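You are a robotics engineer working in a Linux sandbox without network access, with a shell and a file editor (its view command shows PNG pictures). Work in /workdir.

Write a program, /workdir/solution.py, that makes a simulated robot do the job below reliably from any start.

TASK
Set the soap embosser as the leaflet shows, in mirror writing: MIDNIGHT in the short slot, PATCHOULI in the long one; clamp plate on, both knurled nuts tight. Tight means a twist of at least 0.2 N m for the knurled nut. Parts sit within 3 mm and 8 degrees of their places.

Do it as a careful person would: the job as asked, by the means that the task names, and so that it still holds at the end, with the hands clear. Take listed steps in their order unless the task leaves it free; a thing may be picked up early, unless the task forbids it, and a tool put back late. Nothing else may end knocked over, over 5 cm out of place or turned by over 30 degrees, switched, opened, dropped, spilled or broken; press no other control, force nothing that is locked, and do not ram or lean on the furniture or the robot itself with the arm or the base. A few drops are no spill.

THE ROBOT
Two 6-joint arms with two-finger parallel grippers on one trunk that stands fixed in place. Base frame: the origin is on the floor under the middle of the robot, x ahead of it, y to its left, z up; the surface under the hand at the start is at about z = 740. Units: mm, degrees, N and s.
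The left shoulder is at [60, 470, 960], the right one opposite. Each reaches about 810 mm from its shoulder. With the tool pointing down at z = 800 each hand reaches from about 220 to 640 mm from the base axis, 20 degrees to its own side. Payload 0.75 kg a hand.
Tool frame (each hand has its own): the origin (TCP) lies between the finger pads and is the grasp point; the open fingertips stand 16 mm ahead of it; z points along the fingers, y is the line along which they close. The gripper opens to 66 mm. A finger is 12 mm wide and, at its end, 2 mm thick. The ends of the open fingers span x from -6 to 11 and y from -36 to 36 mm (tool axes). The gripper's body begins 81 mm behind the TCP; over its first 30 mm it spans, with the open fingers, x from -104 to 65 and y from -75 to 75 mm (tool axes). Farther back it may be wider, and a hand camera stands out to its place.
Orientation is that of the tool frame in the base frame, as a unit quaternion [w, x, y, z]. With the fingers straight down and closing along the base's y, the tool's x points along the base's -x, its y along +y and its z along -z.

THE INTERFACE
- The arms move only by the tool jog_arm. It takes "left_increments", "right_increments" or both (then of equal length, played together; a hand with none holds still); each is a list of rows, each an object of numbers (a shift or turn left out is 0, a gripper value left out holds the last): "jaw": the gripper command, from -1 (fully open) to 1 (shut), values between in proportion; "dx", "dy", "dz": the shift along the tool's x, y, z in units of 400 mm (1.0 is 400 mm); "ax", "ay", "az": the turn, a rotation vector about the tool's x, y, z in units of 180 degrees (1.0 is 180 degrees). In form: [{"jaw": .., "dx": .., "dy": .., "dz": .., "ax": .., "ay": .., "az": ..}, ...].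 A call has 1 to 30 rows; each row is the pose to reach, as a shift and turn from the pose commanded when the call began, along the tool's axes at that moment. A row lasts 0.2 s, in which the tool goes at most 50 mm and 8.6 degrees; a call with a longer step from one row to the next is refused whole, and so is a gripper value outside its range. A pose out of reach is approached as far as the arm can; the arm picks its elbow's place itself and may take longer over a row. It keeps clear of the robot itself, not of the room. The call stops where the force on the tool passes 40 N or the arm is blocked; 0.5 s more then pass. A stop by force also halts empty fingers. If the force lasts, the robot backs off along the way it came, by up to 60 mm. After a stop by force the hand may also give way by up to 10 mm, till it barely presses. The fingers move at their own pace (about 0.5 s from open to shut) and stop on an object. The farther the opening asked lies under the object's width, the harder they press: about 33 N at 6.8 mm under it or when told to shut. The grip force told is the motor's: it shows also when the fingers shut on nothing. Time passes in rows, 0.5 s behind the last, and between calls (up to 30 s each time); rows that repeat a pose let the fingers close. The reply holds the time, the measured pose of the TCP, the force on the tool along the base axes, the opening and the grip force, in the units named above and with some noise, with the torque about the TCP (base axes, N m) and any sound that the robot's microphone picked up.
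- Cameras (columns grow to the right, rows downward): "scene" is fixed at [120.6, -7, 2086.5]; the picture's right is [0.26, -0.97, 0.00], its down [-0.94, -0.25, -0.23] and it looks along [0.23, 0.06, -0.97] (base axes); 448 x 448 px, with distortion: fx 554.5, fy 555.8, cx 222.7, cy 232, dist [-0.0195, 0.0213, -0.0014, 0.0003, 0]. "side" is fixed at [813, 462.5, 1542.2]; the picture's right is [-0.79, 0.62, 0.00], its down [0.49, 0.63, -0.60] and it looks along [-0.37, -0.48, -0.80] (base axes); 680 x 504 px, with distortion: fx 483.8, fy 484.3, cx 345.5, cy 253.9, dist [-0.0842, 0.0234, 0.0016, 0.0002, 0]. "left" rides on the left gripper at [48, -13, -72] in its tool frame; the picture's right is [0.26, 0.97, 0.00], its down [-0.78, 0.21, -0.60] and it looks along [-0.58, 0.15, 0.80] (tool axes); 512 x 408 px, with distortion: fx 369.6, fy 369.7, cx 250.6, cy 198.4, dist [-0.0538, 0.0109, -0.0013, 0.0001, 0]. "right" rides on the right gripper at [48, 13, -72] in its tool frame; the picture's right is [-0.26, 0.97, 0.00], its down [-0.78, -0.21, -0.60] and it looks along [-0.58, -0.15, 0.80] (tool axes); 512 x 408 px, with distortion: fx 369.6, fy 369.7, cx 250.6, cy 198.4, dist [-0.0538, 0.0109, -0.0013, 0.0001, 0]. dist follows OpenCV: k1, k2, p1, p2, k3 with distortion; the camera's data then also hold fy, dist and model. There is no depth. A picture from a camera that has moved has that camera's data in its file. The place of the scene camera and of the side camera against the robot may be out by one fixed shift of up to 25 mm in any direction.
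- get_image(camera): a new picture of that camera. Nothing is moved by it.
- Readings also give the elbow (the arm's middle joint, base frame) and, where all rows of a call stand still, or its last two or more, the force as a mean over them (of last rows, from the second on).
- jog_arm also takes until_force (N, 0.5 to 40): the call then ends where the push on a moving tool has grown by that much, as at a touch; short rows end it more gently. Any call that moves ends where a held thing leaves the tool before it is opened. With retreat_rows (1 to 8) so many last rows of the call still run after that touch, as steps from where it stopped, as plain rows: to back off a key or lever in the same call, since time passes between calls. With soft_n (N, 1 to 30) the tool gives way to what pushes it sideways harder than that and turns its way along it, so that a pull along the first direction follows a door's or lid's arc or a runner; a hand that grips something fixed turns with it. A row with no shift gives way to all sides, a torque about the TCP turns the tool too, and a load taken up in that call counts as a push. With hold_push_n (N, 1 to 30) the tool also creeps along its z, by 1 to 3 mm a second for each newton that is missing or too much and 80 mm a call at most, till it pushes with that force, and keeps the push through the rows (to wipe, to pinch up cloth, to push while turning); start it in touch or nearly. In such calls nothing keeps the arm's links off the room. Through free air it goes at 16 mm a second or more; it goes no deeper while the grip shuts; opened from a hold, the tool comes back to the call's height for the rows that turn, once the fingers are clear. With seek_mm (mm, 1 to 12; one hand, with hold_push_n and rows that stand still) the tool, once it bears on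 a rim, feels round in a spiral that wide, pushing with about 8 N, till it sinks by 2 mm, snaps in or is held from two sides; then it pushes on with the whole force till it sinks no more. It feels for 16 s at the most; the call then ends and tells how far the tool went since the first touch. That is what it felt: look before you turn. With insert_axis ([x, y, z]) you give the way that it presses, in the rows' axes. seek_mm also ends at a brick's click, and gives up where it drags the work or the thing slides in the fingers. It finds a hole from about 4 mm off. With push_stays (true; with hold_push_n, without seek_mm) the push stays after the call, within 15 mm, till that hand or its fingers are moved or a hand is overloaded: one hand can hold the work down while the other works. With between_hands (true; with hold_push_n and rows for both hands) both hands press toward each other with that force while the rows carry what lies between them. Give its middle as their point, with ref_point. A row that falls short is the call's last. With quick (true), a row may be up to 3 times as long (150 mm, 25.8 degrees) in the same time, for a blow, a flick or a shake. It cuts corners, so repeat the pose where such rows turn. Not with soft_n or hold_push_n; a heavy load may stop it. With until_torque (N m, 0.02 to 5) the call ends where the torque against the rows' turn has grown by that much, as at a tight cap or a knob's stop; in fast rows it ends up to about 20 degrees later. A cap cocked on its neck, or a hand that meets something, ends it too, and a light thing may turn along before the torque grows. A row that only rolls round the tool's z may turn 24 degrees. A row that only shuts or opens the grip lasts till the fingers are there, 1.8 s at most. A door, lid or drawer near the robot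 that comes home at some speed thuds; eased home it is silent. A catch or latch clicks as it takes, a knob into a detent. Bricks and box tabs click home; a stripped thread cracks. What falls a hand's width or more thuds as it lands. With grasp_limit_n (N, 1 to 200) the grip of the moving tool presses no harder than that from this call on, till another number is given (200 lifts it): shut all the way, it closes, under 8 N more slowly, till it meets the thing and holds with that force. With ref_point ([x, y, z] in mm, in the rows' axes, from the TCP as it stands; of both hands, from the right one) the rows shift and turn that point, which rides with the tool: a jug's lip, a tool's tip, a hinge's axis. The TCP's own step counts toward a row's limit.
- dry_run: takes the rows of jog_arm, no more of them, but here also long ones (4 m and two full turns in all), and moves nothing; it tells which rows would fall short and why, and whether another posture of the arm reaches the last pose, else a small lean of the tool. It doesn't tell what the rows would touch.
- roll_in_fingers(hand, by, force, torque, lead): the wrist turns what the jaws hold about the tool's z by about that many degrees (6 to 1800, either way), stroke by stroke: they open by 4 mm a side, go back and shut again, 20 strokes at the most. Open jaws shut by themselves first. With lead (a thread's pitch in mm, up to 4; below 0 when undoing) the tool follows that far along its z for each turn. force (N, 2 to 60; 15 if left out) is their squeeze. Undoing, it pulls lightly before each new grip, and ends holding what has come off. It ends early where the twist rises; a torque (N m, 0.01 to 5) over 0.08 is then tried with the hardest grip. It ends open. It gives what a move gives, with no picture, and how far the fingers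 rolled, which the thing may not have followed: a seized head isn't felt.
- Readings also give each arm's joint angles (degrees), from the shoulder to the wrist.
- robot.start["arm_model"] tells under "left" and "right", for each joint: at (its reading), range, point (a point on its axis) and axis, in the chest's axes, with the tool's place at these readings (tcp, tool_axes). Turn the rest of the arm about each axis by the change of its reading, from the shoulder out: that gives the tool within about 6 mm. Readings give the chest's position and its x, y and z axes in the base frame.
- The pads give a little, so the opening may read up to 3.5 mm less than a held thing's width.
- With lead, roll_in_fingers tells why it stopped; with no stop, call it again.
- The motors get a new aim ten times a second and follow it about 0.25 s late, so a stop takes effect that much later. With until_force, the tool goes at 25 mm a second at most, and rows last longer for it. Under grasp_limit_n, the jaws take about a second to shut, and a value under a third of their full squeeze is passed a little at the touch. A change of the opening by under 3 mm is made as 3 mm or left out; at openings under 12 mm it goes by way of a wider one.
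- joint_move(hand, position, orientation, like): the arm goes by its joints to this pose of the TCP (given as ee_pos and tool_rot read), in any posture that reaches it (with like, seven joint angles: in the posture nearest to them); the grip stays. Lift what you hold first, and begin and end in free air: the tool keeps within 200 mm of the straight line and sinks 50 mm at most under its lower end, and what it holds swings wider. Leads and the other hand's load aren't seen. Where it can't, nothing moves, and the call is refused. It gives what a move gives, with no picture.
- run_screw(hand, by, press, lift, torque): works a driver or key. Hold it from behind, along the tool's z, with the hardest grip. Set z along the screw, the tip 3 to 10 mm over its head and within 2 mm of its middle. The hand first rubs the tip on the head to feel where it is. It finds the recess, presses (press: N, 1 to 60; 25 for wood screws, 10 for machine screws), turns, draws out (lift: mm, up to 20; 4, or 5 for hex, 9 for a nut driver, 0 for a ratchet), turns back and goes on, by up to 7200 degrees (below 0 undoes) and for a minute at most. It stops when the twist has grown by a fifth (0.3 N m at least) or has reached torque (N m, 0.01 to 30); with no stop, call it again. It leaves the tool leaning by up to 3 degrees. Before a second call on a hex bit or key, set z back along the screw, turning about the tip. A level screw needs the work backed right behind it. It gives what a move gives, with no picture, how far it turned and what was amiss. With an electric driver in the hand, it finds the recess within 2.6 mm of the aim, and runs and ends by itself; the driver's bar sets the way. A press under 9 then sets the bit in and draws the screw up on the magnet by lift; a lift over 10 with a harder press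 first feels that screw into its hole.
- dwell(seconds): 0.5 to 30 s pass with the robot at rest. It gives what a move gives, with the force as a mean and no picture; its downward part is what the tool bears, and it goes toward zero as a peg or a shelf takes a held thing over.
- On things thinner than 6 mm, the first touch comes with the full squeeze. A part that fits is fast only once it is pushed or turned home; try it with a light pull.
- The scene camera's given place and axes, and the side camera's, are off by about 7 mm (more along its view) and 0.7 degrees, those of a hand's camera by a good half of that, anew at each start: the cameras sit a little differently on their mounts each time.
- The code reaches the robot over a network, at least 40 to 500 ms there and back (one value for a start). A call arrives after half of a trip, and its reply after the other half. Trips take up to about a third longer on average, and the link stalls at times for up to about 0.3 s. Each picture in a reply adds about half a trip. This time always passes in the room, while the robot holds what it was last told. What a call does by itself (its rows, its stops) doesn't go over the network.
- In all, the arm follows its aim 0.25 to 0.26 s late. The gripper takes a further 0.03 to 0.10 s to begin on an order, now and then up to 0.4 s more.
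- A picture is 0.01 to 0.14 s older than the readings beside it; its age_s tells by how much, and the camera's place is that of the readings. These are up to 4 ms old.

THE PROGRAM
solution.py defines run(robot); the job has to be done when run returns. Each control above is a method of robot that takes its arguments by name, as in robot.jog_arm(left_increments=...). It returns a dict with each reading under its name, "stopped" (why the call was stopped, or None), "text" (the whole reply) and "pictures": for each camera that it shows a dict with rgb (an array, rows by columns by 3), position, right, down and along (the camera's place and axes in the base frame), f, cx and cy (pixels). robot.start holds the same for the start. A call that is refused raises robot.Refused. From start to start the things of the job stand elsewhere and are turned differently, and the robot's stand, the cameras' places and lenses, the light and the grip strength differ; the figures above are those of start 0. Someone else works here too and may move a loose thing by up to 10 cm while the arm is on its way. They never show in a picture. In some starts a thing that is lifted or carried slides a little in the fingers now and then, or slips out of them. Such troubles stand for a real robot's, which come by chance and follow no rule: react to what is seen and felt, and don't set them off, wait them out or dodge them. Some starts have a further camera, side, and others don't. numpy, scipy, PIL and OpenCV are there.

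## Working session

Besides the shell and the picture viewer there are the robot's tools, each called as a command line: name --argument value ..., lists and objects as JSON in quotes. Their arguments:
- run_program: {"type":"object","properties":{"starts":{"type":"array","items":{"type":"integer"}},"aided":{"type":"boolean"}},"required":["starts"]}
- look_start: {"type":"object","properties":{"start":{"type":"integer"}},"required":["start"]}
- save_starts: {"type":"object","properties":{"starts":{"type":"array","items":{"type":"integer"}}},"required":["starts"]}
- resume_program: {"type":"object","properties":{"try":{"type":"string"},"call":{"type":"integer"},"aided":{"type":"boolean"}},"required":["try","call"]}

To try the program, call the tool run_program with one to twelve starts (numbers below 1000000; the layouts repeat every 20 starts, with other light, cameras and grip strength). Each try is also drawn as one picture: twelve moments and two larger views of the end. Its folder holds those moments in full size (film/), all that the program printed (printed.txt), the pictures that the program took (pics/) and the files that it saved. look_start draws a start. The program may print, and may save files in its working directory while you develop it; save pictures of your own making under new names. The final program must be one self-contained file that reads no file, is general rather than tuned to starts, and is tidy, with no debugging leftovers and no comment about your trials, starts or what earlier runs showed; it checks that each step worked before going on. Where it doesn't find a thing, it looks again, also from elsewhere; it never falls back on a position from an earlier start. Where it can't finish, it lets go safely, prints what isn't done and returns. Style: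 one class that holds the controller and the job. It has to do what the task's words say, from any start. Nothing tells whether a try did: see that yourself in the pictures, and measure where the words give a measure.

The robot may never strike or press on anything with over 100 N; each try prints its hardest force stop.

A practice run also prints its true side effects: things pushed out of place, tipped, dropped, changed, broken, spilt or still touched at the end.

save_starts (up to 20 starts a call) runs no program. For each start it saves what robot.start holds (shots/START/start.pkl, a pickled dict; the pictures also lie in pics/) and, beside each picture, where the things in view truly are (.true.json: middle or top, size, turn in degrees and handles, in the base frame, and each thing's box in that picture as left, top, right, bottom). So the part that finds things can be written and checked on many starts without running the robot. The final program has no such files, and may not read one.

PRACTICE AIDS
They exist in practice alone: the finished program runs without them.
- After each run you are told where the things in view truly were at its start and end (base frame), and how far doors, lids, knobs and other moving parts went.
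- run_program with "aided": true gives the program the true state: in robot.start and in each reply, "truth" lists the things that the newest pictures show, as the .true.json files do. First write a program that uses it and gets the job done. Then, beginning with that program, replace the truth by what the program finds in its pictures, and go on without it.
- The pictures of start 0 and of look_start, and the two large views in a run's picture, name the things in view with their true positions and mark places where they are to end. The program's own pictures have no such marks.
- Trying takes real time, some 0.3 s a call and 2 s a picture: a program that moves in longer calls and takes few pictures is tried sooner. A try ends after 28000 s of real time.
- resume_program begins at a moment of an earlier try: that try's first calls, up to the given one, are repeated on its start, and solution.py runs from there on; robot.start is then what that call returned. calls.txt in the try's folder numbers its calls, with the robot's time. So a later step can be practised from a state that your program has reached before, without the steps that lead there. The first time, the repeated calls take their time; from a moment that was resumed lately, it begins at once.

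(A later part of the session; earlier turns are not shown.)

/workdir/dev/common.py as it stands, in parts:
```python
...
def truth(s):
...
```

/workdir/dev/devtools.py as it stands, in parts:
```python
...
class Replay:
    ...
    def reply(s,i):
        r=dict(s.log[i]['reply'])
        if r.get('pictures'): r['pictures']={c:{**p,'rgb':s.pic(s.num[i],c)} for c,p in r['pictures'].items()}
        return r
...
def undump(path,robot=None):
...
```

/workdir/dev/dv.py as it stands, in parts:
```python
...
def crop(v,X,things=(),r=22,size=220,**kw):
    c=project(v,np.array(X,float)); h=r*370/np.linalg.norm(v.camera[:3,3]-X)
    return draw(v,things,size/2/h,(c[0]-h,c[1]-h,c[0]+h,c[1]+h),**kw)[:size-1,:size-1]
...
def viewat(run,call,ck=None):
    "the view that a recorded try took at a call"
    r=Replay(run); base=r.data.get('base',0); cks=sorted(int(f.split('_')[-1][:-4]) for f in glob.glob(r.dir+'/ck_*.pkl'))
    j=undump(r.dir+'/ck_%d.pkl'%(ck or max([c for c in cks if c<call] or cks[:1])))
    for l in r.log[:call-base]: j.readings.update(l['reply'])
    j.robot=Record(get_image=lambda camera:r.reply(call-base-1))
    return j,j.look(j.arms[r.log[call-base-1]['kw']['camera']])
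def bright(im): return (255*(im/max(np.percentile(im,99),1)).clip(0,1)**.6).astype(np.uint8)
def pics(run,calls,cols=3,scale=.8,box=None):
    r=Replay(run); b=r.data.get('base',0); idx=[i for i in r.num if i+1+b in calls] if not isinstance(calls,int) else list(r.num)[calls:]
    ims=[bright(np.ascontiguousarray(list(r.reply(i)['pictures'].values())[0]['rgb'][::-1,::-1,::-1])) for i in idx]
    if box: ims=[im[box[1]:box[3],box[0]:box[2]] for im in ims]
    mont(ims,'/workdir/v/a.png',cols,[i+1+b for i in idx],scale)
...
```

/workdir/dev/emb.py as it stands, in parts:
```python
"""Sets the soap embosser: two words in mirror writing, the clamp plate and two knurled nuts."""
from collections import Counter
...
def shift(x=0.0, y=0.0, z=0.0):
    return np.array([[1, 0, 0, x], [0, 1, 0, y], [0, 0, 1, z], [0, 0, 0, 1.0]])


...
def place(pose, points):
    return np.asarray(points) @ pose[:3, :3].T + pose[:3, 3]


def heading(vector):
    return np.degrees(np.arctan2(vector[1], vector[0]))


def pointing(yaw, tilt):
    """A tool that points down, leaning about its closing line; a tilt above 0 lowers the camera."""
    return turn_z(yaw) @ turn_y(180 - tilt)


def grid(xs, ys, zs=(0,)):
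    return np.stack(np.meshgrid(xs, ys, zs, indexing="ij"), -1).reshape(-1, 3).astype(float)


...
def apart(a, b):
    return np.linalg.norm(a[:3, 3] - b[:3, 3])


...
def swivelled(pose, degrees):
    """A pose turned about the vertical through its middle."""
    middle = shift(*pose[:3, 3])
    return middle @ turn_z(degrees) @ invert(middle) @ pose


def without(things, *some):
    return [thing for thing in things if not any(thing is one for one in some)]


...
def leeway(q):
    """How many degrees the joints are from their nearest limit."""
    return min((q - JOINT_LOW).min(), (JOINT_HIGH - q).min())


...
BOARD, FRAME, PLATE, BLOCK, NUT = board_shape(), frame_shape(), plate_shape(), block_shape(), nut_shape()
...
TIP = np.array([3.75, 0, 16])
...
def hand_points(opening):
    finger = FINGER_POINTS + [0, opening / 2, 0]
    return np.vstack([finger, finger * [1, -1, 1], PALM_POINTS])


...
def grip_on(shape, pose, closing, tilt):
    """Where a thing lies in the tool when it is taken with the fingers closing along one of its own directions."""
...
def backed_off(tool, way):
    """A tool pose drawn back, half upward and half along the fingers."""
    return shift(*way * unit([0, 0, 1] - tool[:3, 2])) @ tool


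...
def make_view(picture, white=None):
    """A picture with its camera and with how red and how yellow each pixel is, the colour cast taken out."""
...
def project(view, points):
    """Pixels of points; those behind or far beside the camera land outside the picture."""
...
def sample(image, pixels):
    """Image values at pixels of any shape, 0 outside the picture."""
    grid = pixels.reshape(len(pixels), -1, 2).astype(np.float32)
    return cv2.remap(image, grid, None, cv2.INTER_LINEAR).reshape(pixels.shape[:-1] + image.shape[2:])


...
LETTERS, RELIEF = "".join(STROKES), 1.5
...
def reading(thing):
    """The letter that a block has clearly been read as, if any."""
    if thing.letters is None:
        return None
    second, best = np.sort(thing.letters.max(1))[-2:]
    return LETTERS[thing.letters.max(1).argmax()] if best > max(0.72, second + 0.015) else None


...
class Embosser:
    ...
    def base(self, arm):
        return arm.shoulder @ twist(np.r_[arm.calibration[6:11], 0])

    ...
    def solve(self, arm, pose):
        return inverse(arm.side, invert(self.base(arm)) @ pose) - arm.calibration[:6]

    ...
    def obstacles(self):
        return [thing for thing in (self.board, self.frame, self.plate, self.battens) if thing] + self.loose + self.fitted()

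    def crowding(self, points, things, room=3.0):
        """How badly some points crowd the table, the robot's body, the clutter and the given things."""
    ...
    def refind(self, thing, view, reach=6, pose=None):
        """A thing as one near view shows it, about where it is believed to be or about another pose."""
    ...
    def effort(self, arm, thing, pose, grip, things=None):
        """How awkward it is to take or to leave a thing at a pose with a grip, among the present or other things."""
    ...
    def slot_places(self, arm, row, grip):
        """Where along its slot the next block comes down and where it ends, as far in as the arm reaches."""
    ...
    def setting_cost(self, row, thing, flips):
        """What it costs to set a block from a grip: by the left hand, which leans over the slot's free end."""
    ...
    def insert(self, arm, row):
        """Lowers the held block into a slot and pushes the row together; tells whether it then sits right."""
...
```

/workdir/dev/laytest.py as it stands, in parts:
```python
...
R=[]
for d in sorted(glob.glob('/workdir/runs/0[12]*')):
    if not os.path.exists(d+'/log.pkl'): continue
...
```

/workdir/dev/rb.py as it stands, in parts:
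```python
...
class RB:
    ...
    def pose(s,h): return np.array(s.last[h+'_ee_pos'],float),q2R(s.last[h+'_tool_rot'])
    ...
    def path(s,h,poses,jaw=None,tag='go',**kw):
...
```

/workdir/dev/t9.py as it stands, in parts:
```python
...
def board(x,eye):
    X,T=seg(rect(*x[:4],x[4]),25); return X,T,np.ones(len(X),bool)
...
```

```bash
cd /workdir; export OMP_NUM_THREADS=1; cat > t.py <<'E'
import sys; sys.path.insert(0,'dev')
from dv import *
ims=[]
j=undump('/workdir/runs/024_start39/ck_229.pkl')
N=[t for t in j.loose if reading(t)=='M'][0]
print(dict(zip(LETTERS,N.letters.max(1).round(2))))
for c in (226,229,390):
    jj,v=viewat('024_start39',c); X=N.pose[:3,3]+[0,0,10]
    ims.append(bright(crop(v,X,[],r=14,size=240,mask=False)))
    f=jj.refind(N,v); print(c,{k:float(x) for k,x in zip(LETTERS,f.letters.max(1).round(2)) if x>.6})
# the unknown block
r=Replay('024_start39'); X=np.array([617.5,15,747]); best=[]
for i in r.num:
    if 723<i+1<785:
        jj,v=viewat('024_start39',i+1); p=project(v,X)
        if 40<p[0]<470 and 40<p[1]<370 and sample(v.free,p[None])[0]>.5: best.append((np.linalg.norm(v.camera[:3,3]-X),i,v))
j=undump('/workdir/runs/024_start39/ck_784.pkl'); U=[t for t in j.loose if apart(t.pose,shift(*X))<10]
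for d,i,v in sorted(best,key=lambda b:b[0])[:3]: ims.append(bright(crop(v,X,U,r=60,size=240,mask=False)))
print(U[0].pose.round(2),U[0].merit, j.board.pose[:3,3], j.frame.pose[:3,3])
cv2.imwrite('v/a.png',np.hstack([im[:238,:238] for im in ims]))
E
python3 t.py 2>&1 | sed 's/np.float..//g' | cut -c1-250
```

```text
{'A': (0.45), 'C': (0.27), 'D': (0.46), 'E': (0.26), 'G': (0.4), 'H': (0.68), 'I': (0.13), 'L': (0.32), 'M': (0.81), 'N': (0.76), 'O': (0.45), 'P': (0.49), 'T': (0.21), 'U': (0.55)}
226 {'H': 0.8, 'M': 0.74, 'N': 0.92}
229 {'H': 0.66, 'M': 0.8, 'N': 0.74}
390 {}
[[  0.06  -0.06   1.   617.6 ]
 [  0.01   1.     0.06  14.86]
 [ -1.     0.01   0.06 747.71]
 [  0.     0.     0.     1.  ]] 0.673685322162998 [456.48  54.59 748.  ] [503.8   54.07 762.  ]
```

View /workdir/v/a.png

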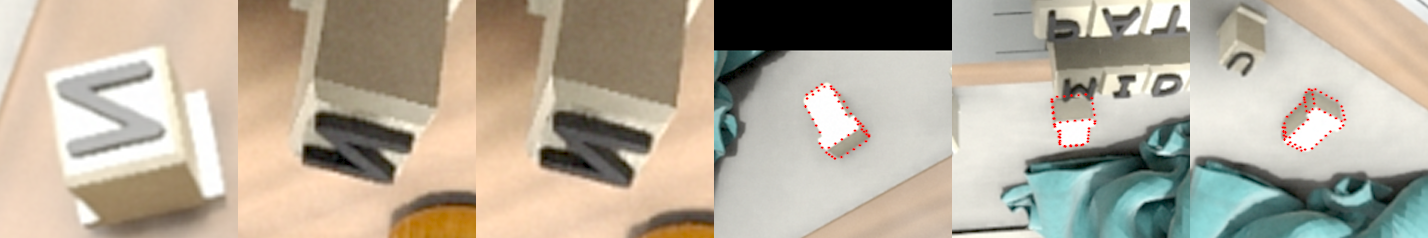

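```bash
cd /workdir; export OMP_NUM_THREADS=1; sed -n '/    def crowding/,/    def route/p;/    def floor/,/    def views_of/p;/^def grip_on/,/^def backed_off/p;/^def leeway/,/^def rectangle/p' dev/emb.py | grep -v '^$'; cat > t.py <<'E'
import sys; sys.path.insert(0,'dev')
from dv import *
def why(j,t):
    print(reading(t),t.pose[:3,3].round(),t.pose[:3,2].round(2))
    for closing in t.shape.closings[::(1 if t.shape is BLOCK else 3)]:
        if abs(t.pose[2,:3]@closing)>=.3: continue
        for arm in j.arms.values():
            row=[]
            for tilt in sorted(j.TILTS):
                g=grip_on(t.shape,t.pose,closing,tilt); tool=t.pose@invert(g)
                lw=min(leeway(j.solve(arm,x)) for x in (tool,backed_off(tool,38),shift(z=45)@tool))
                e=j.effort(arm,t,t.pose,g)
                if lw>0: row.append('%d:%.0f/%.0f'%(tilt,lw,e))
            if row: print('  ',(t.pose[:3,:3]@closing).round(1)[:2],arm.name[0],*row)
j=undump('/workdir/runs/024_start39/ck_784.pkl')
why(j,[t for t in j.loose if apart(t.pose,shift(617.5,15,747))<10][0])
print(j.clutter[(np.arange(590,700,12)+720)//6][:,(np.arange(-60,80,12)+720)//6].astype(int))
E
python3 t.py 2>&1 | cut -c1-200; grep -n "hemmed [n?LU]" runs/024_start29/notes.txt | awk -F: '{print $2}' | awk '$1>=615 && $1<=680 || $1>1000' | head -12 | cut -c1-100; awk '$1>=90 && $1<=128' runs/024_start29/notes.txt | head -20 | cut -c1-100
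```

```text
def leeway(q):
    """How many degrees the joints are from their nearest limit."""
    return min((q - JOINT_LOW).min(), (JOINT_HIGH - q).min())
# Shapes: the edges that a camera can find and the convex solids that hide things or are in the way.
def rectangle(half_x, half_y, z, x=0.0):
def grip_on(shape, pose, closing, tilt):
    """Where a thing lies in the tool when it is taken with the fingers closing along one of its own directions."""
    across = pose[:3, :3] @ closing
    down = unit(across[2] * across - [0, 0, 1])
    tool = shift(*place(pose, shape.hold) + 2 * down)
    tool[:3, :3] = np.c_[np.cross(across, down), across, down]
    tool = tool @ turn_y(-tilt) @ shift(*-TIP)
    fingers = hand_points(width_along(shape, closing) + 8)[:2 * len(FINGER_POINTS)]
    if shape is BLOCK and abs(closing[1]) > 0.5:
        x, _, z = place(invert(pose) @ tool, fingers).T
        overlap = FOOT_HEIGHT + 2 - BLOCK_HEIGHT / 2 - z[abs(x) < BLOCK_WIDTH / 2 + 2].min()
        tool = shift(*max(0, overlap) * pose[:3, 2]) @ tool
    lowest = place(tool, fingers)[:, 2].min()
    limit = BOARD_Z + 0.3 if shape is PLATE else place(pose, shape.corners)[:, 2].min() + 2.5
    return invert(shift(*-down * max(0, limit - lowest)) @ tool) @ pose
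def backed_off(tool, way):
    def crowding(self, points, things, room=3.0):
        """How badly some points crowd the table, the robot's body, the clutter and the given things."""
        gaps = [points[:, 2].min() - TABLE_Z, np.maximum(points[:, 0] - PLATFORM_X, points[:, 2] - PLATFORM_Z).min()]
        gaps += [np.hypot(*(points - arm.shoulder[:3, 3]).T[:2]).min() - COLUMN_RADIUS for arm in self.arms.values()]
        low = points[points[:, 2] < 800 + room]
        for thing in things:
            near = low[np.linalg.norm(low - thing.pose[:3, 3], axis=1) < thing.shape.radius + room]
            if len(near):
                gaps.append(distance(near, thing).min())
        cost = (np.clip(room - np.array(gaps), 0, None) ** 2).sum()
        if self.clutter is not None:
            heights = sample(self.clutter, (points[:, 1::-1] + self.MAP_MARGIN) / self.MAP_CELL)
            cost += np.clip(TABLE_Z + heights - points[:, 2], 0, 30)[heights > 1].sum() / 150
        return cost
    def route(self, arm, goal, height):
    def floor(self, points):
        """The height of the table, board, frame or plate at these points."""
        heights = np.full(np.shape(points)[:-1], TABLE_Z)
        for thing in (self.board, self.frame, self.plate):
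            over = (abs(place(invert(thing.pose), points)[..., :2]) < thing.shape.face[2, :2]).all(-1)
            heights = np.where(over, np.maximum(heights, thing.pose[2, 3]), heights)
        x, y, _ = np.moveaxis(place(invert(self.frame.pose), points), -1, 0)
        sunk = (abs(abs(x) - SLOT_X) < 5) & (abs(y) < SLOT_HALF[1] - 5) & (not self.plate_on)
        return heights - SLOT_DEPTH * sunk
    def views_of(self, point, views, most=5):
None [618.  15. 748.] [1.   0.06 0.06]
[[  0   0   0   0   0   0   0   0   0   0   0   0]
 [  0   0   0   0   0   0   0   0   0   0   0   0]
 [  0   0   0   0   0   0   0   0   0   0   0   0]
 [  0   0   0   0   0   0   0   0   0   0   0   0]
 [ 10  10  10  10   9   9   9   9   9   9   9 102]
 [ 34  34  34  34  33  33  33  33  33  33  94 102]
 [ 58  58  58  58  57  57  57  57  57  57  94 158]
 [ 80  80  80  80  80  80 158  86  86  86 158 158]
 [ 80  80  80  80  80  80 158  86  86 158 158 158]
 [ 80  80  80  80  80 158 158 158 158 158 158 158]]
615 hemmed n [421.6 -107.8 755.6] 0.18 0.18
615 hemmed L [550.1 -160.7 761.8] 0.09 0.09
679 hemmed n [422.0 -107.2 755.9] 0.05 0.05
679 hemmed L [549.8 -161.1 761.6] 0.09 0.09
1032 hemmed n [422.2 -107.5 755.5] 0.41 0.41
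90 CHECK letter 1 of MIDNIGHT
90 hemmed n [621.7 40.5 755.5] 6.02 60
93 confirm 0.83 53 None [0.0 1.0 0.2 0.0 -0.8 -0.1]
96 at [0.5 -0.8 -0.7 -0.2 0.3 -0.1]
99 grip 24.40 0.88 48 [0.3 -0.1 -0.0 -0.0 -0.6 0.0]
101 grip 24.30 0.91 47 [0.2 -0.1 -0.2 0.0 -0.0 -0.0]
109 confirm 0.85 53 None [1.5 -0.4 0.1 0.1 0.2 -0.0]
109 hemmed O [644.6 96.9 753.8] 4.34 60
111 confirm 0.83 67 O [0.1 0.1 0.0 0.3 -0.3 0.2]
115 at [4.0 1.5 -3.2 -0.5 0.4 -0.8]
118 grip 12.90 0.51 26 [0.1 0.2 -0.2 0.0 -0.4 0.0]
118 slid 0.74 [1.6 0.1 1.1 0.0 -0.0 -0.0]
120 grip 12.90 0.81 25 [-0.1 0.0 0.2 0.0 -0.1 -0.0]
128 confirm 0.83 67 O [-1.4 -0.5 0.1 0.2 -0.3 0.4]
128 hemmed D [560.2 204.3 762.1] 0.00 0.00
128 hemmed H [501.9 257.3 762.2] 0.00 0.00
128 hemmed M [620.6 -33.3 761.9] 2.73 2.73
128 hemmed T [450.9 220.1 761.8] 0.00 0.00
128 hemmed ? [665.8 259.3 748.0] 0.95 0.95
128 hemmed L [550.1 -160.7 761.8] 0.09 0.09
```

```bash
cd /workdir; export OMP_NUM_THREADS=1; sed -n '/^def swivelled/,+4p;/^JOINT_LOW/p;/^JOINT_HIGH/p;/^HAND_LENGTH/p;/^UPPER/p' dev/emb.py; sed -n 93,100p dev/emb.py; cat > t.py <<'E'
import sys; sys.path.insert(0,'dev')
from dv import *
def why(j,t,skews,tilts,step=1):
    print(reading(t),t.pose[:3,3].round(),t.pose[:3,2].round(2))
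    for closing in t.shape.closings[::step]:
      if abs(t.pose[2,:3]@closing)>=.3: continue
      for skew in skews:
        for arm in j.arms.values():
            row=[]
            for tilt in tilts:
                g=grip_on(t.shape,t.pose,closing,tilt); P=swivelled(t.pose,skew); tool=P@invert(g)
                lw=[leeway(j.solve(arm,x)) for x in (tool,backed_off(tool,38),shift(z=45)@tool)]
                e=j.effort(arm,t,P,g)
                if lw[0]>0: row.append('%d:%.0f,%.0f/%.0f'%(tilt,lw[0],min(lw),e))
            if row: print('  ',closing.round(1),skew,arm.name[0],*row)
if __name__=='__main__':
  j=undump('/workdir/runs/024_start39/ck_784.pkl')
  why(j,[t for t in j.loose if apart(t.pose,shift(617.5,15,747))<10][0],(-35,-20,-10,10,20,35),(-50,-45,-40,28,34,40,45,50,55))
  j=undump('/workdir/runs/024_start29/ck_679.pkl')
  for t in j.loose: print(reading(t),t.shape is NUT,t.pose[:3,3].round(),t.pose[:3,2].round(2),round(t.merit,2))
E
cp t.py dev/why.py; python3 t.py 2>&1 | cut -c1-200
```

```text
def swivelled(pose, degrees):
    """A pose turned about the vertical through its middle."""
    middle = shift(*pose[:3, 3])
    return middle @ turn_z(degrees) @ invert(middle) @ pose

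JOINT_LOW = np.array([-170, -100, 24, -170, 8, -170])
JOINT_HIGH = np.array([170, 69.5, 172, 170, 122, 170])

# The arm, seen from its shoulder: waist, shoulder, elbow, forearm roll, wrist pitch, tool roll.

ELBOW, FOREARM, HAND_LENGTH = (60.0, 0.0, 300.0), 300.0, 199.8
JOINT_LOW = np.array([-170, -100, 24, -170, 8, -170])
JOINT_HIGH = np.array([170, 69.5, 172, 170, 122, 170])


None [618.  15. 748.] [1.   0.06 0.06]
   [0. 0. 1.] 20 l 50:0,0/inf 55:1,1/inf
   [0. 0. 1.] 35 l 40:0,0/inf 45:3,3/54 50:5,5/155 55:5,5/inf
   [-0. -0. -1.] 20 l -50:0,0/inf
   [-0. -0. -1.] 35 l -50:5,5/201 -45:4,4/104 -40:2,2/inf
None True [ 422. -107.  756.] [0.01 0.   1.  ] 0.82
E False [546. 302. 762.] [ 0.01 -0.01  1.  ] 0.72
None True [ 632. -224.  752.] [ 0.71 -0.01  0.71] 0.82
None False [370. -73. 747.] [-0.9   0.43  0.02] 0.6
U False [ 453. -237.  754.] [-0.01  0.    1.  ] 0.64
L False [ 550. -161.  762.] [-0.03  0.    1.  ] 0.62
```

```bash
cd /workdir; export OMP_NUM_THREADS=1; sed -n '/^def hand_points/,/^def grip_on/p;/^def inverse/,/^def jacobian/p' dev/emb.py | grep -v '^$'; sed -n '/^FINGER = /,/^def fingertips/p;/^def box_surface/,/^def hand_points/p' dev/emb.py | grep -v '^$'; cat > t.py <<'E'
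import sys; sys.path.insert(0,'dev')
from dv import *
j=undump('/workdir/runs/024_start39/ck_83.pkl'); t=[t for t in j.loose if apart(t.pose,shift(617.5,15,747))<10][0]
a=j.arms['left']; print(a.shoulder[:3,3], j.base(a)[:3,3].round())
for tip in ((607,15,745),(612,15,745),(617,15,745)):
  for head in (-20,-30,-40,-50):
    row=[]
    for tilt in (34,37,40,43,46,50):
        best=None
        for sg in (1,-1):
          for yaw in (head,head+180):
            P=pointing(yaw,sg*tilt); P[:3,3]=tip; P=P@shift(*-TIP)
            if P[0,2]<0 or P[2,0]>0: continue
            q=j.solve(a,P); c=j.crowding(place(P,hand_points(27)),without(j.obstacles(),t))
            row.append('%d:%.0f/%.0f'%(tilt,leeway(q),c))
    print(tip[0],head,*row,q.round())
E
python3 t.py 2>&1 | cut -c1-200
```

```text
def inverse(side, pose):
    """Joint angles for a tool pose; the elbow is stretched where the pose is out of reach."""
    wrist = pose[:3, 3] - HAND_LENGTH * pose[:3, 2]
    upper, crank = np.hypot(ELBOW[0], ELBOW[2]), np.arctan2(ELBOW[0], ELBOW[2])
    bend = np.arccos(np.clip((wrist @ wrist - upper ** 2 - FOREARM ** 2) / (2 * upper * FOREARM), -1, 1))
    lean = np.arctan2(np.hypot(*wrist[:2]), wrist[2])
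    lean -= np.arctan2(FOREARM * np.sin(bend), upper + FOREARM * np.cos(bend))
    rest = (turn_z(heading(wrist)) @ turn_y(np.degrees(lean + bend))).T @ pose
    return np.array([-side * heading(wrist), np.degrees(lean - crank), np.degrees(bend + crank),
                     -side * heading(rest[:, 2]), np.degrees(np.arccos(np.clip(rest[2, 2], -1, 1))),
                     -side * heading([-rest[2, 0], rest[2, 1]])])
def jacobian(side, q):
def hand_points(opening):
    finger = FINGER_POINTS + [0, opening / 2, 0]
    return np.vstack([finger, finger * [1, -1, 1], PALM_POINTS])
def width_along(shape, closing):
    return BLOCK_HEIGHT + 1 if shape is BLOCK and abs(closing[2]) > 0.7 else shape.width
def grip_on(shape, pose, closing, tilt):
FINGER = np.array([(16, -1, 8.5, 0, 2), (0, -7, 13.5, 0.5, 7), (-20, -15, 19, 1.5, 15.5),
                   (-40, -24, 29, 3, 24), (-55, -29, 32, 4, 25)])
HAND_BOXES = [((-22, -58, -74), (22, 58, -58)), ((-30, -76, -97), (30, 76, -74)), ((40, -27, -93), (67, 27, -70)),
              ((-102, -23, -125), (-85, 23, -105)), ((-112, -23, -150), (-38, 23, -122)),
              ((-45, -40, -220), (35, 40, -120))]
TIP = np.array([3.75, 0, 16])
PLATFORM_X, PLATFORM_Z, COLUMN_RADIUS = 210.0, 838.0, 112.0
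def fingertips_shape(side):
def box_surface(low, high):
    points = grid(*[np.linspace(a, b, 2 + int((b - a) / 18)) for a, b in zip(low, high)])
    return points[((points == low) | (points == high)).any(1)]
FINGER_POINTS = finger_sections([16, 13, 10, 6, 2, -2, -7, -13, -20, -28, -37, -46, -55], 4).reshape(-1, 3)
PALM_POINTS = np.vstack([box_surface(*box) for box in HAND_BOXES])
def hand_points(opening):
[ 60. 470. 960.] [ 59. 469. 960.]
607 -20 34:-7/0 37:-2/1 40:0/5 43:2/5 46:3/36 50:4/50 [ 44.  65.  53. -53.  25.  67.]
607 -30 34:-3/1 37:1/1 40:3/10 43:4/39 46:5/103 50:6/124 [ 42.  63.  58. -44.  15.  51.]
607 -40 34:-2/2 37:1/2 40:3/2 43:5/3 46:6/37 50:2/52 [39. 63. 59.  4. 10. -5.]
607 -50 34:-3/3 37:0/3 40:3/4 43:4/5 46:5/39 50:6/55 [ 36.  63.  58.  48.  16. -56.]
612 -20 34:-13/0 37:-4/1 40:-1/2 43:1/9 46:2/50 50:3/68 [ 44.  66.  52. -51.  25.  65.]
612 -30 34:-5/1 37:-1/1 40:2/5 43:3/13 46:4/55 50:5/71 [ 41.  64.  56. -40.  15.  47.]
612 -40 34:-4/2 37:-0/3 40:2/3 43:4/3 46:5/36 50:3/50 [38. 63. 58.  5. 11. -6.]
612 -50 34:-5/5 37:-1/5 40:1/6 43:3/12 46:4/54 50:5/78 [ 35.  64.  56.  46.  16. -54.]
617 -20 34:-13/0 37:-7/1 40:-3/1 43:-0/2 46:1/54 50:2/66 [ 44.  67.  50. -49.  26.  62.]
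617 -30 34:-9/2 37:-3/2 40:0/2 43:2/3 46:3/42 50:5/64 [ 41.  65.  54. -37.  16.  43.]
617 -40 34:-7/3 37:-2/3 40:1/3 43:3/3 46:4/36 50:4/50 [38. 64. 56.  6. 12. -7.]
617 -50 34:-10/6 37:-3/6 40:-0/6 43:2/8 46:3/60 50:4/110 [ 35.  65.  54.  44.  17. -52.]
```

```bash
cd /workdir; export OMP_NUM_THREADS=1; grep -n "width_along\|grip_on(\|closings" dev/emb.py | cut -c1-170; cat > t.py <<'E'
import sys; sys.path.insert(0,'dev')
from dv import *; from why import why
j=undump('/workdir/runs/024_start29/ck_679.pkl')
print(j.board.pose[:3,3].round())
U=[t for t in j.loose if reading(t)=='U'][0]; n=[t for t in j.loose if t.shape is NUT and t.pose[0,3]>600][0]
why(j,U,(0,),sorted(j.TILTS)); why(j,n,(0,),sorted(j.TILTS))
r=Replay('024_start29'); ims=[]
for T in (U,n):
  X=T.pose[:3,3]; best=[]
  for i in r.num:
    if 615<i+1<680:
        jj,v=viewat('024_start29',i+1); p=project(v,X)
        if 60<p[0]<450 and 60<p[1]<340 and sample(v.free,p[None])[0]>.5: best.append((np.linalg.norm(v.camera[:3,3]-X),i,v))
  for d,i,v in sorted(best,key=lambda b:b[0])[:3]: ims.append(bright(crop(v,X,[T],r=60,size=240,mask=False)))
cv2.imwrite('v/a.png',np.hstack([im[:238,:238] for im in ims]))
E
python3 t.py 2>&1 | cut -c1-200
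```

```text
186:                      closings=circle(1, 0, corners=2), turns=range(-4, 5))
201:                      closings=np.r_[np.eye(3), -np.eye(3)], turns=(-20, -10, 0, 10, 20))
212:                      width=2 * NUT_RADIUS, hold=(0, 0, -3.5), closings=circle(1, 0, corners=24), turns=(0,))
280:def width_along(shape, closing):
284:def grip_on(shape, pose, closing, tilt):
291:    fingers = hand_points(width_along(shape, closing) + 8)[:2 * len(FINGER_POINTS)]
1229:        narrow = hand_points(min(width_along(thing.shape, grip[1]) + 8, FULL_OPENING))
1240:        for closing in thing.shape.closings:
1242:                grip = grip_on(thing.shape, pose, closing, tilt)
1243:                pads = place(pose @ invert(grip), hand_points(width_along(thing.shape, closing) - 4)[:len(FINGER_POINTS)])
1338:        grip = grip_on(thing.shape, thing.pose, grasp.grip[1, :3], grasp.tilt)
1340:        self.slide(arm, backed_off(tool, 20), opening=width_along(thing.shape, grip[1]) + 8 + abs(grasp.skew) / 3)
1346:        if not -5 < self.opening(arm) - width_along(thing.shape, grip[1]) < 2.5:
1357:        if abs(self.opening(arm) - width_along(thing.shape, arm.grip[1]) + 1.5) > 3.5:
1458:            grip = grip_on(BLOCK, np.eye(4), np.array([0, 1, 0]), tilt)
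1703:            grip, runs, last = grip_on(NUT, np.eye(4), np.array([0, 1, 0]), tilt), [[]], None
[510.  52. 748.]
U [ 453. -237.  754.] [-0.01  0.    1.  ]
   [1. 0. 0.] 0 r -45:9,9/3 -40:12,12/1 -28:20,20/0 -20:25,25/0 -12:29,29/0 0:33,33/0 12:30,30/0 20:27,27/0 28:27,27/2 34:29,29/5 45:32,32/40 50:30,30/64
   [0. 1. 0.] 0 r -45:23,21/2 -40:17,17/1 -28:12,12/1 -20:16,16/0 -12:24,24/0 0:24,24/0 12:18,18/0 20:16,16/0 28:15,15/0 34:11,11/2
   [-1. -0. -0.] 0 r -45:31,31/94 -40:33,33/67 -28:27,27/29 -20:27,27/11 -12:30,30/0 0:34,34/0 12:29,29/0 20:26,26/0 28:21,21/0 34:18,18/1 45:10,10/2 50:6,6/4
   [-0. -1. -0.] 0 r -40:3,3/4 -28:15,15/0 -20:21,21/0 -12:26,26/0 0:33,33/0 12:25,25/0 20:16,16/0 28:12,12/1 34:13,13/1 45:22,21/2 50:15,15/3
None [ 632. -224.  752.] [ 0.71 -0.01  0.71]
   [0.3 1.  0. ] 0 r 20:5,5/13 28:10,10/14 34:12,12/18 45:14,14/21 50:14,14/25
   [0. 1. 0.] 0 r 12:8,8/13 20:14,14/10 28:18,18/11 34:18,18/16 45:12,12/26 50:14,14/23
   [-0.3  1.   0. ] 0 r 12:10,10/3 20:16,16/4 28:16,16/4 34:5,5/7
   [-0.3 -1.   0. ] 0 r -45:14,14/24 -40:14,14/23 -28:11,11/16 -20:7,7/14
   [-0. -1.  0.] 0 r -45:12,12/39 -40:12,12/24 -28:18,18/12 -20:15,15/10 -12:9,9/13
```

View /workdir/v/a.png

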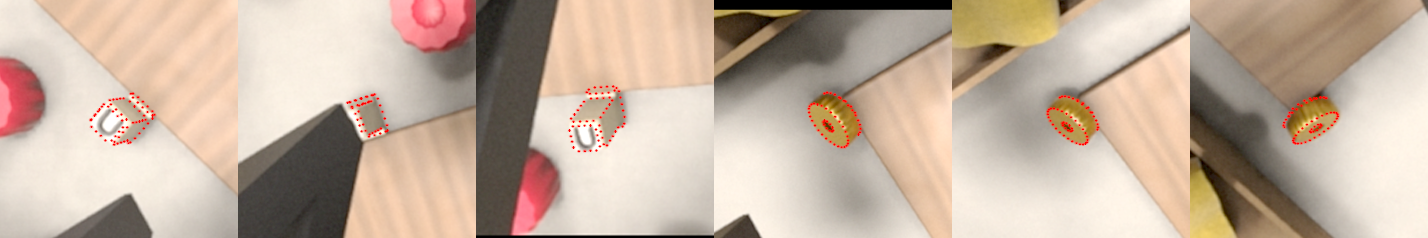

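```bash
cd /workdir; export OMP_NUM_THREADS=1; sed -n '/    def slot_places/,/    def sight_frame/p;/    def turning_way/,/    def sight_stud/p' dev/emb.py | grep -v '^$'; cat > t.py <<'E'
import sys; sys.path.insert(0,'dev')
from dv import *
j=undump('/workdir/runs/024_start29/ck_679.pkl'); j.note=lambda *a:None
U=[t for t in j.loose if reading(t)=='U'][0]
print(j.frame.pose[:3,3].round(),round(heading(j.frame.pose[:3,0]),1),j.slot_places(-1))
w=j.setting_cost(-1,U,[0,180])
for a in j.arms.values():
    print(a.name,[(t,round(float(w(a,grip_on(BLOCK,np.eye(4),np.array([0,1,0]),t))),1)) for t in sorted(j.TILTS)])
E
python3 t.py 2>&1 | cut -c1-300; awk '$1>=900' runs/024_start29/notes.txt | grep "TROUBLE\|plan\|CHECK [lpt][eu]" | head -12 | cut -c1-100
```

```text
    def slot_places(self, arm, row, grip):
        """Where along its slot the next block comes down and where it ends, as far in as the arm reaches."""
        end, count = SLOT_HALF[row] - 1, len(self.rows[row])
        last = self.along_slot(self.rows[row][-1]) if count else -end - BLOCK_WIDTH / 2
        final = BLOCK_WIDTH * (count + 0.5) - end
        while final < end and leeway(self.solve(arm, self.in_slot(row, final) @ invert(grip))) < 3.5:
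            final += 1
        return max(final, last + BLOCK_WIDTH + 3.5), final
    def setting_cost(self, row, thing, flips):
        """What it costs to set a block from a grip: by the left hand, which leans over the slot's free end."""
        left, costs = self.arms["left"], {}
        for tilt in (12, 20, 28, 34):
            grip = grip_on(BLOCK, np.eye(4), np.array([0, 1, 0]), tilt)
            start, final = self.slot_places(left, row, grip)
            behind = final - BLOCK_WIDTH * (len(self.rows[row]) + 0.5) + SLOT_HALF[row] - 1
            effort = self.effort(left, thing, self.in_slot(row, start, 3), grip)
            costs[tilt] = (min(effort, 6) + abs(tilt - 25) / 10 + behind / 5, grip)
        least = min(cost for cost, _ in costs.values())
        def wanted(arm, grip):
            matches = [cost for flip in flips if arm is left for cost, setting in costs.values()
                       if abs((grip @ turn_z(flip) - setting)[:3, :3]).max() < 0.05]
            return min(matches, default=np.inf) - least
        return wanted
    def sight_frame(self, view):
    def turning_way(self, arm):
        """The grip on a nut and the span of yaw that give the longest strokes, clear of the other hand."""
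        points, ways = hand_points(NUT.width + 12), []
        for tilt in (0, -12, 12, -20, 20, -28, 28, -34, 34):
            grip, runs, last = grip_on(NUT, np.eye(4), np.array([0, 1, 0]), tilt), [[]], None
            for yaw in np.arange(360, -361, -7.5):
                tool = self.on_stud(arm, 5) @ turn_z(yaw) @ invert(grip)
                q = self.solve(arm, tool)
                good = (min(leeway(q), leeway(self.solve(arm, shift(z=25) @ tool))) > 6
                        and (arm.side * place(invert(self.frame.pose) @ tool, points)[:, 1]).min() > 12)
                if not good or last is not None and abs(q - last).max() > 40:
                    runs.append([])
                runs[-1] += [yaw] * bool(good)
                last = q
            run = max(runs, key=len)
            run = run[max(0, len(run) - 21) // 2:][:21]
            if len(run) > 2:
                ways.append(Record(grip=grip, first=run[0], middle=np.mean(run), last=run[-1],
                                   merit=len(run) - abs(tilt) / 4))
        if not ways:
            raise RuntimeError("the stud is out of reach")
        return max(ways, key=lambda way: way.merit)
    def fetch_nut(self, arm, way):
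        """Takes a nut as it is to be turned, laying it flat or passing it over on the way if need be."""
        def wanted(hand, grip):
            return 0 if hand is arm and angle(grip[:3, 2], way.grip[:3, 2]) < 4 else np.inf
        nuts = [thing for thing in self.loose if thing.shape is NUT]
        if not nuts:
            raise RuntimeError("no nut was found")
        nut = max(nuts, key=lambda thing: arm.side * thing.pose[1, 3])
        for _ in range(5):
            grasp = self.plan(nut, wanted, (0, 1, 2) if nut.pose[2, 2] > 0.997 else (1, 2))
            self.note("plan", grasp.arm.name, grasp.tilt, grasp.cost, grasp.stop is not None, nut.pose[2, 2])
            self.approach(nut, grasp)
            self.pick(nut, grasp)
            if grasp.stop is None:
                return nut
            self.put_down(grasp.arm, grasp.stop)
        raise RuntimeError("it took too many moves")
    def sight_stud(self, arm, view):
Traceback (most recent call last):
  File "/workdir/t.py", line 5, in <module>
    print(j.frame.pose[:3,3].round(),round(heading(j.frame.pose[:3,0]),1),j.slot_places(-1))
                                                                          ~~~~~~~~~~~~~^^^^
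TypeError: Embosser.slot_places() missing 2 required positional arguments: 'row' and 'grip'
910 CHECK letter 7 of PATCHOULI
910 plan U U True right 0 10.90 True
927 plan U U True left -45 7.68 True
945 plan U U True left 28 0.47 False
970 CHECK letter 8 of PATCHOULI
970 plan L L True right 12 11.07 True
990 plan L L True left -45 7.81 True
1008 plan L L True left 28 0.47 False
1032 CHECK letter 9 of PATCHOULI
1032 plan I None False left 45 5.69 True
1047 plan I I True left 20 0.32 False
1106 TROUBLE the fingers did not close on it
```

```bash
cd /workdir; export OMP_NUM_THREADS=1; cat > t.py <<'E'
import sys; sys.path.insert(0,'dev')
from dv import *; import common
ims=[]; seen=set()
for d in sorted(glob.glob('runs/0[12]*'),reverse=True):
    s=int(d.split('start')[1])
    if s%20 in seen: continue
    try: r=Replay(os.path.basename(d)); p=r.reply(next(iter(r.num)))['pictures']['scene']
    except Exception: continue
    seen.add(s%20); c=[t for t in common.truth(s%20) if t['name']=='clamp plate'][0]['centre']
    v=make_view(p); P=grid(np.arange(720,150,-3.),np.arange(480,-420,-3.),[740]).reshape(190,-1,3)
    im=sample(v.image,project(v,P))[...,::-1].astype(np.uint8).copy()
    for x in (260,): cv2.line(im,(0,(720-x)//3),(300,(720-x)//3),(0,0,255))
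    cv2.putText(im,'%d'%s,(3,14),0,.5,(0,0,255),2); ims.append((c[0],im))
ims.sort(key=lambda a:-a[0]); print([a[0] for a in ims])
ims=[a[1] for a in ims][:10]
cv2.imwrite('v/a.png',np.vstack([np.hstack(ims[:5]),np.hstack(ims[5:10])]))
E
python3 t.py 2>&1 | grep -v WARN | cut -c1-300
```

```text
[442.0, 442.0, 392.0, 392.0, 392.0, 392.0, 392.0, 392.0, 392.0, 342.0, 342.0, 342.0, 342.0, 342.0, 342.0, 342.0, 342.0, 342.0, 342.0, 342.0]
```

View /workdir/v/a.png

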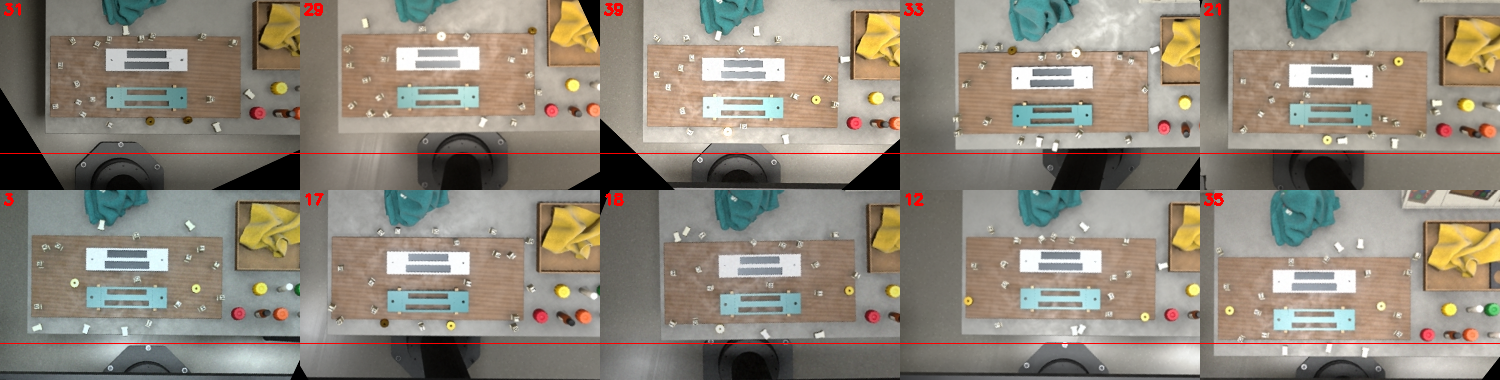

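```bash
cd /workdir; sed -n '/    def check_grip/,/    def put_down/p;/    def find_at/,/    def spots/p' dev/emb.py | grep -v '^$'; sed -n '/self.slide(arm, shift(z=45) @ tool, pace=15)/,+2p' dev/emb.py; sed -n '/    def settle/,/    def fitted/p' dev/emb.py | head -17
```

```text
    def find_at(self, shape, point, views, others, reach=12):
        """The best pose of a block or nut that rests somewhere near a point."""
        views = self.views_of(point, views)
        others = [thing for thing in without(others, self.board, self.battens) if distance(point, thing) < 40]
        poses = [resting(shape, attitude, *point[:2], floor) for attitude in shape.attitudes
                 for floor in np.unique(self.floor(point + grid((-7, 7), (-7, 7))))]
        steps = np.arange(-reach, reach + 0.1, 1.5)
        guesses = search_edges(shape, poses, grid(steps, steps), views[:4], others, 4)
        fits = [judge(fit(shape, guess, views, [2, 2, 1, 3, 3, 6], (3, 2, 2), others), views) for guess in guesses]
        return max(fits, key=lambda found: found.merit)
    def spots(self, views):
    def check_grip(self, arm):
        """Looks how the held thing lies in the fingers; gives the view."""
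        thing, view = arm.held, self.look(arm)
        if abs(self.opening(arm) - width_along(thing.shape, arm.grip[1]) + 1.5) > 3.5:
            raise RuntimeError("it is not in the fingers as it should be")
        tool, steps = self.tool(arm, view.joints), np.arange(-7, 7.1, 0.4)
        found = fit(thing.shape, tool @ arm.grip, [view], [1, 0.4, 1, 0.5, 2, 0.5], (7, 5, 3, 2), axes=tool)
        self.note("grip", self.opening(arm), found.score, found.count, untwist(invert(tool) @ found.pose @ invert(arm.grip) @ shift(*TIP)) - [*TIP, 0, 0, 0])
        if found.score < 0.6:
            offsets = grid(steps, [0], steps) @ tool[:3, :3].T
            guess, = search_edges(thing.shape, [tool @ arm.grip], offsets, [view], [], 1)
            slid = fit(thing.shape, guess, [view], [1, 0.4, 1, 0.5, 2, 0.5], (4, 3, 2), axes=tool)
            self.note("slid", slid.score, untwist(invert(tool) @ slid.pose @ invert(arm.grip) @ shift(*TIP)) - [*TIP, 0, 0, 0])
            if slid.score > found.score + 0.15:
                found = slid
        if found.score > 0.3:
            arm.grip = invert(tool) @ found.pose
        thing.pose = tool @ arm.grip
        return view
    def release(self, arm):
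        """Lets go where the hand is, draws back and looks."""
        thing, tool = arm.held, self.tool(arm)
        thing.pose, arm.held = tool @ arm.grip, None
        self.set_jaws(arm, self.opening(arm) + 8)
        self.slide(arm, backed_off(tool, 38))
        self.set_jaws(arm, FULL_OPENING)
        return self.look(arm)
    def put_down(self, arm, pose):
        self.slide(arm, shift(z=45) @ tool, pace=15)
        self.check_grip(arm)
        self.attempt = None
    def settle(self, arm, pose, tolerance, point=np.eye(4), tries=5):
        """Brings the tool to a pose in small steps, by the wrist where it can, which moves most finely.

        The tolerance counts along and about the axes of a point that rides with the tool."""
        for tried in range(tries + 1):
            q = self.joints(arm)
            here = self.tool(arm, q) @ point
            miss = untwist(invert(here) @ pose @ point) / tolerance
            if abs(miss).max() < 1 or tried == tries:
                return abs(miss).max() < 1
            slopes = np.array([untwist(invert(here) @ self.tool(arm, q + step) @ point)
                               for step in 0.01 * np.eye(6)]).T / 0.01 / np.reshape(tolerance, (6, 1))
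            step = np.linalg.solve(slopes.T @ slopes + np.diag(self.RELUCTANCE), slopes.T @ miss)
            self.drive(arm, [q + step], 8)

    @staticmethod
    def rows_between(arm, start, goal, pace, turn):
```

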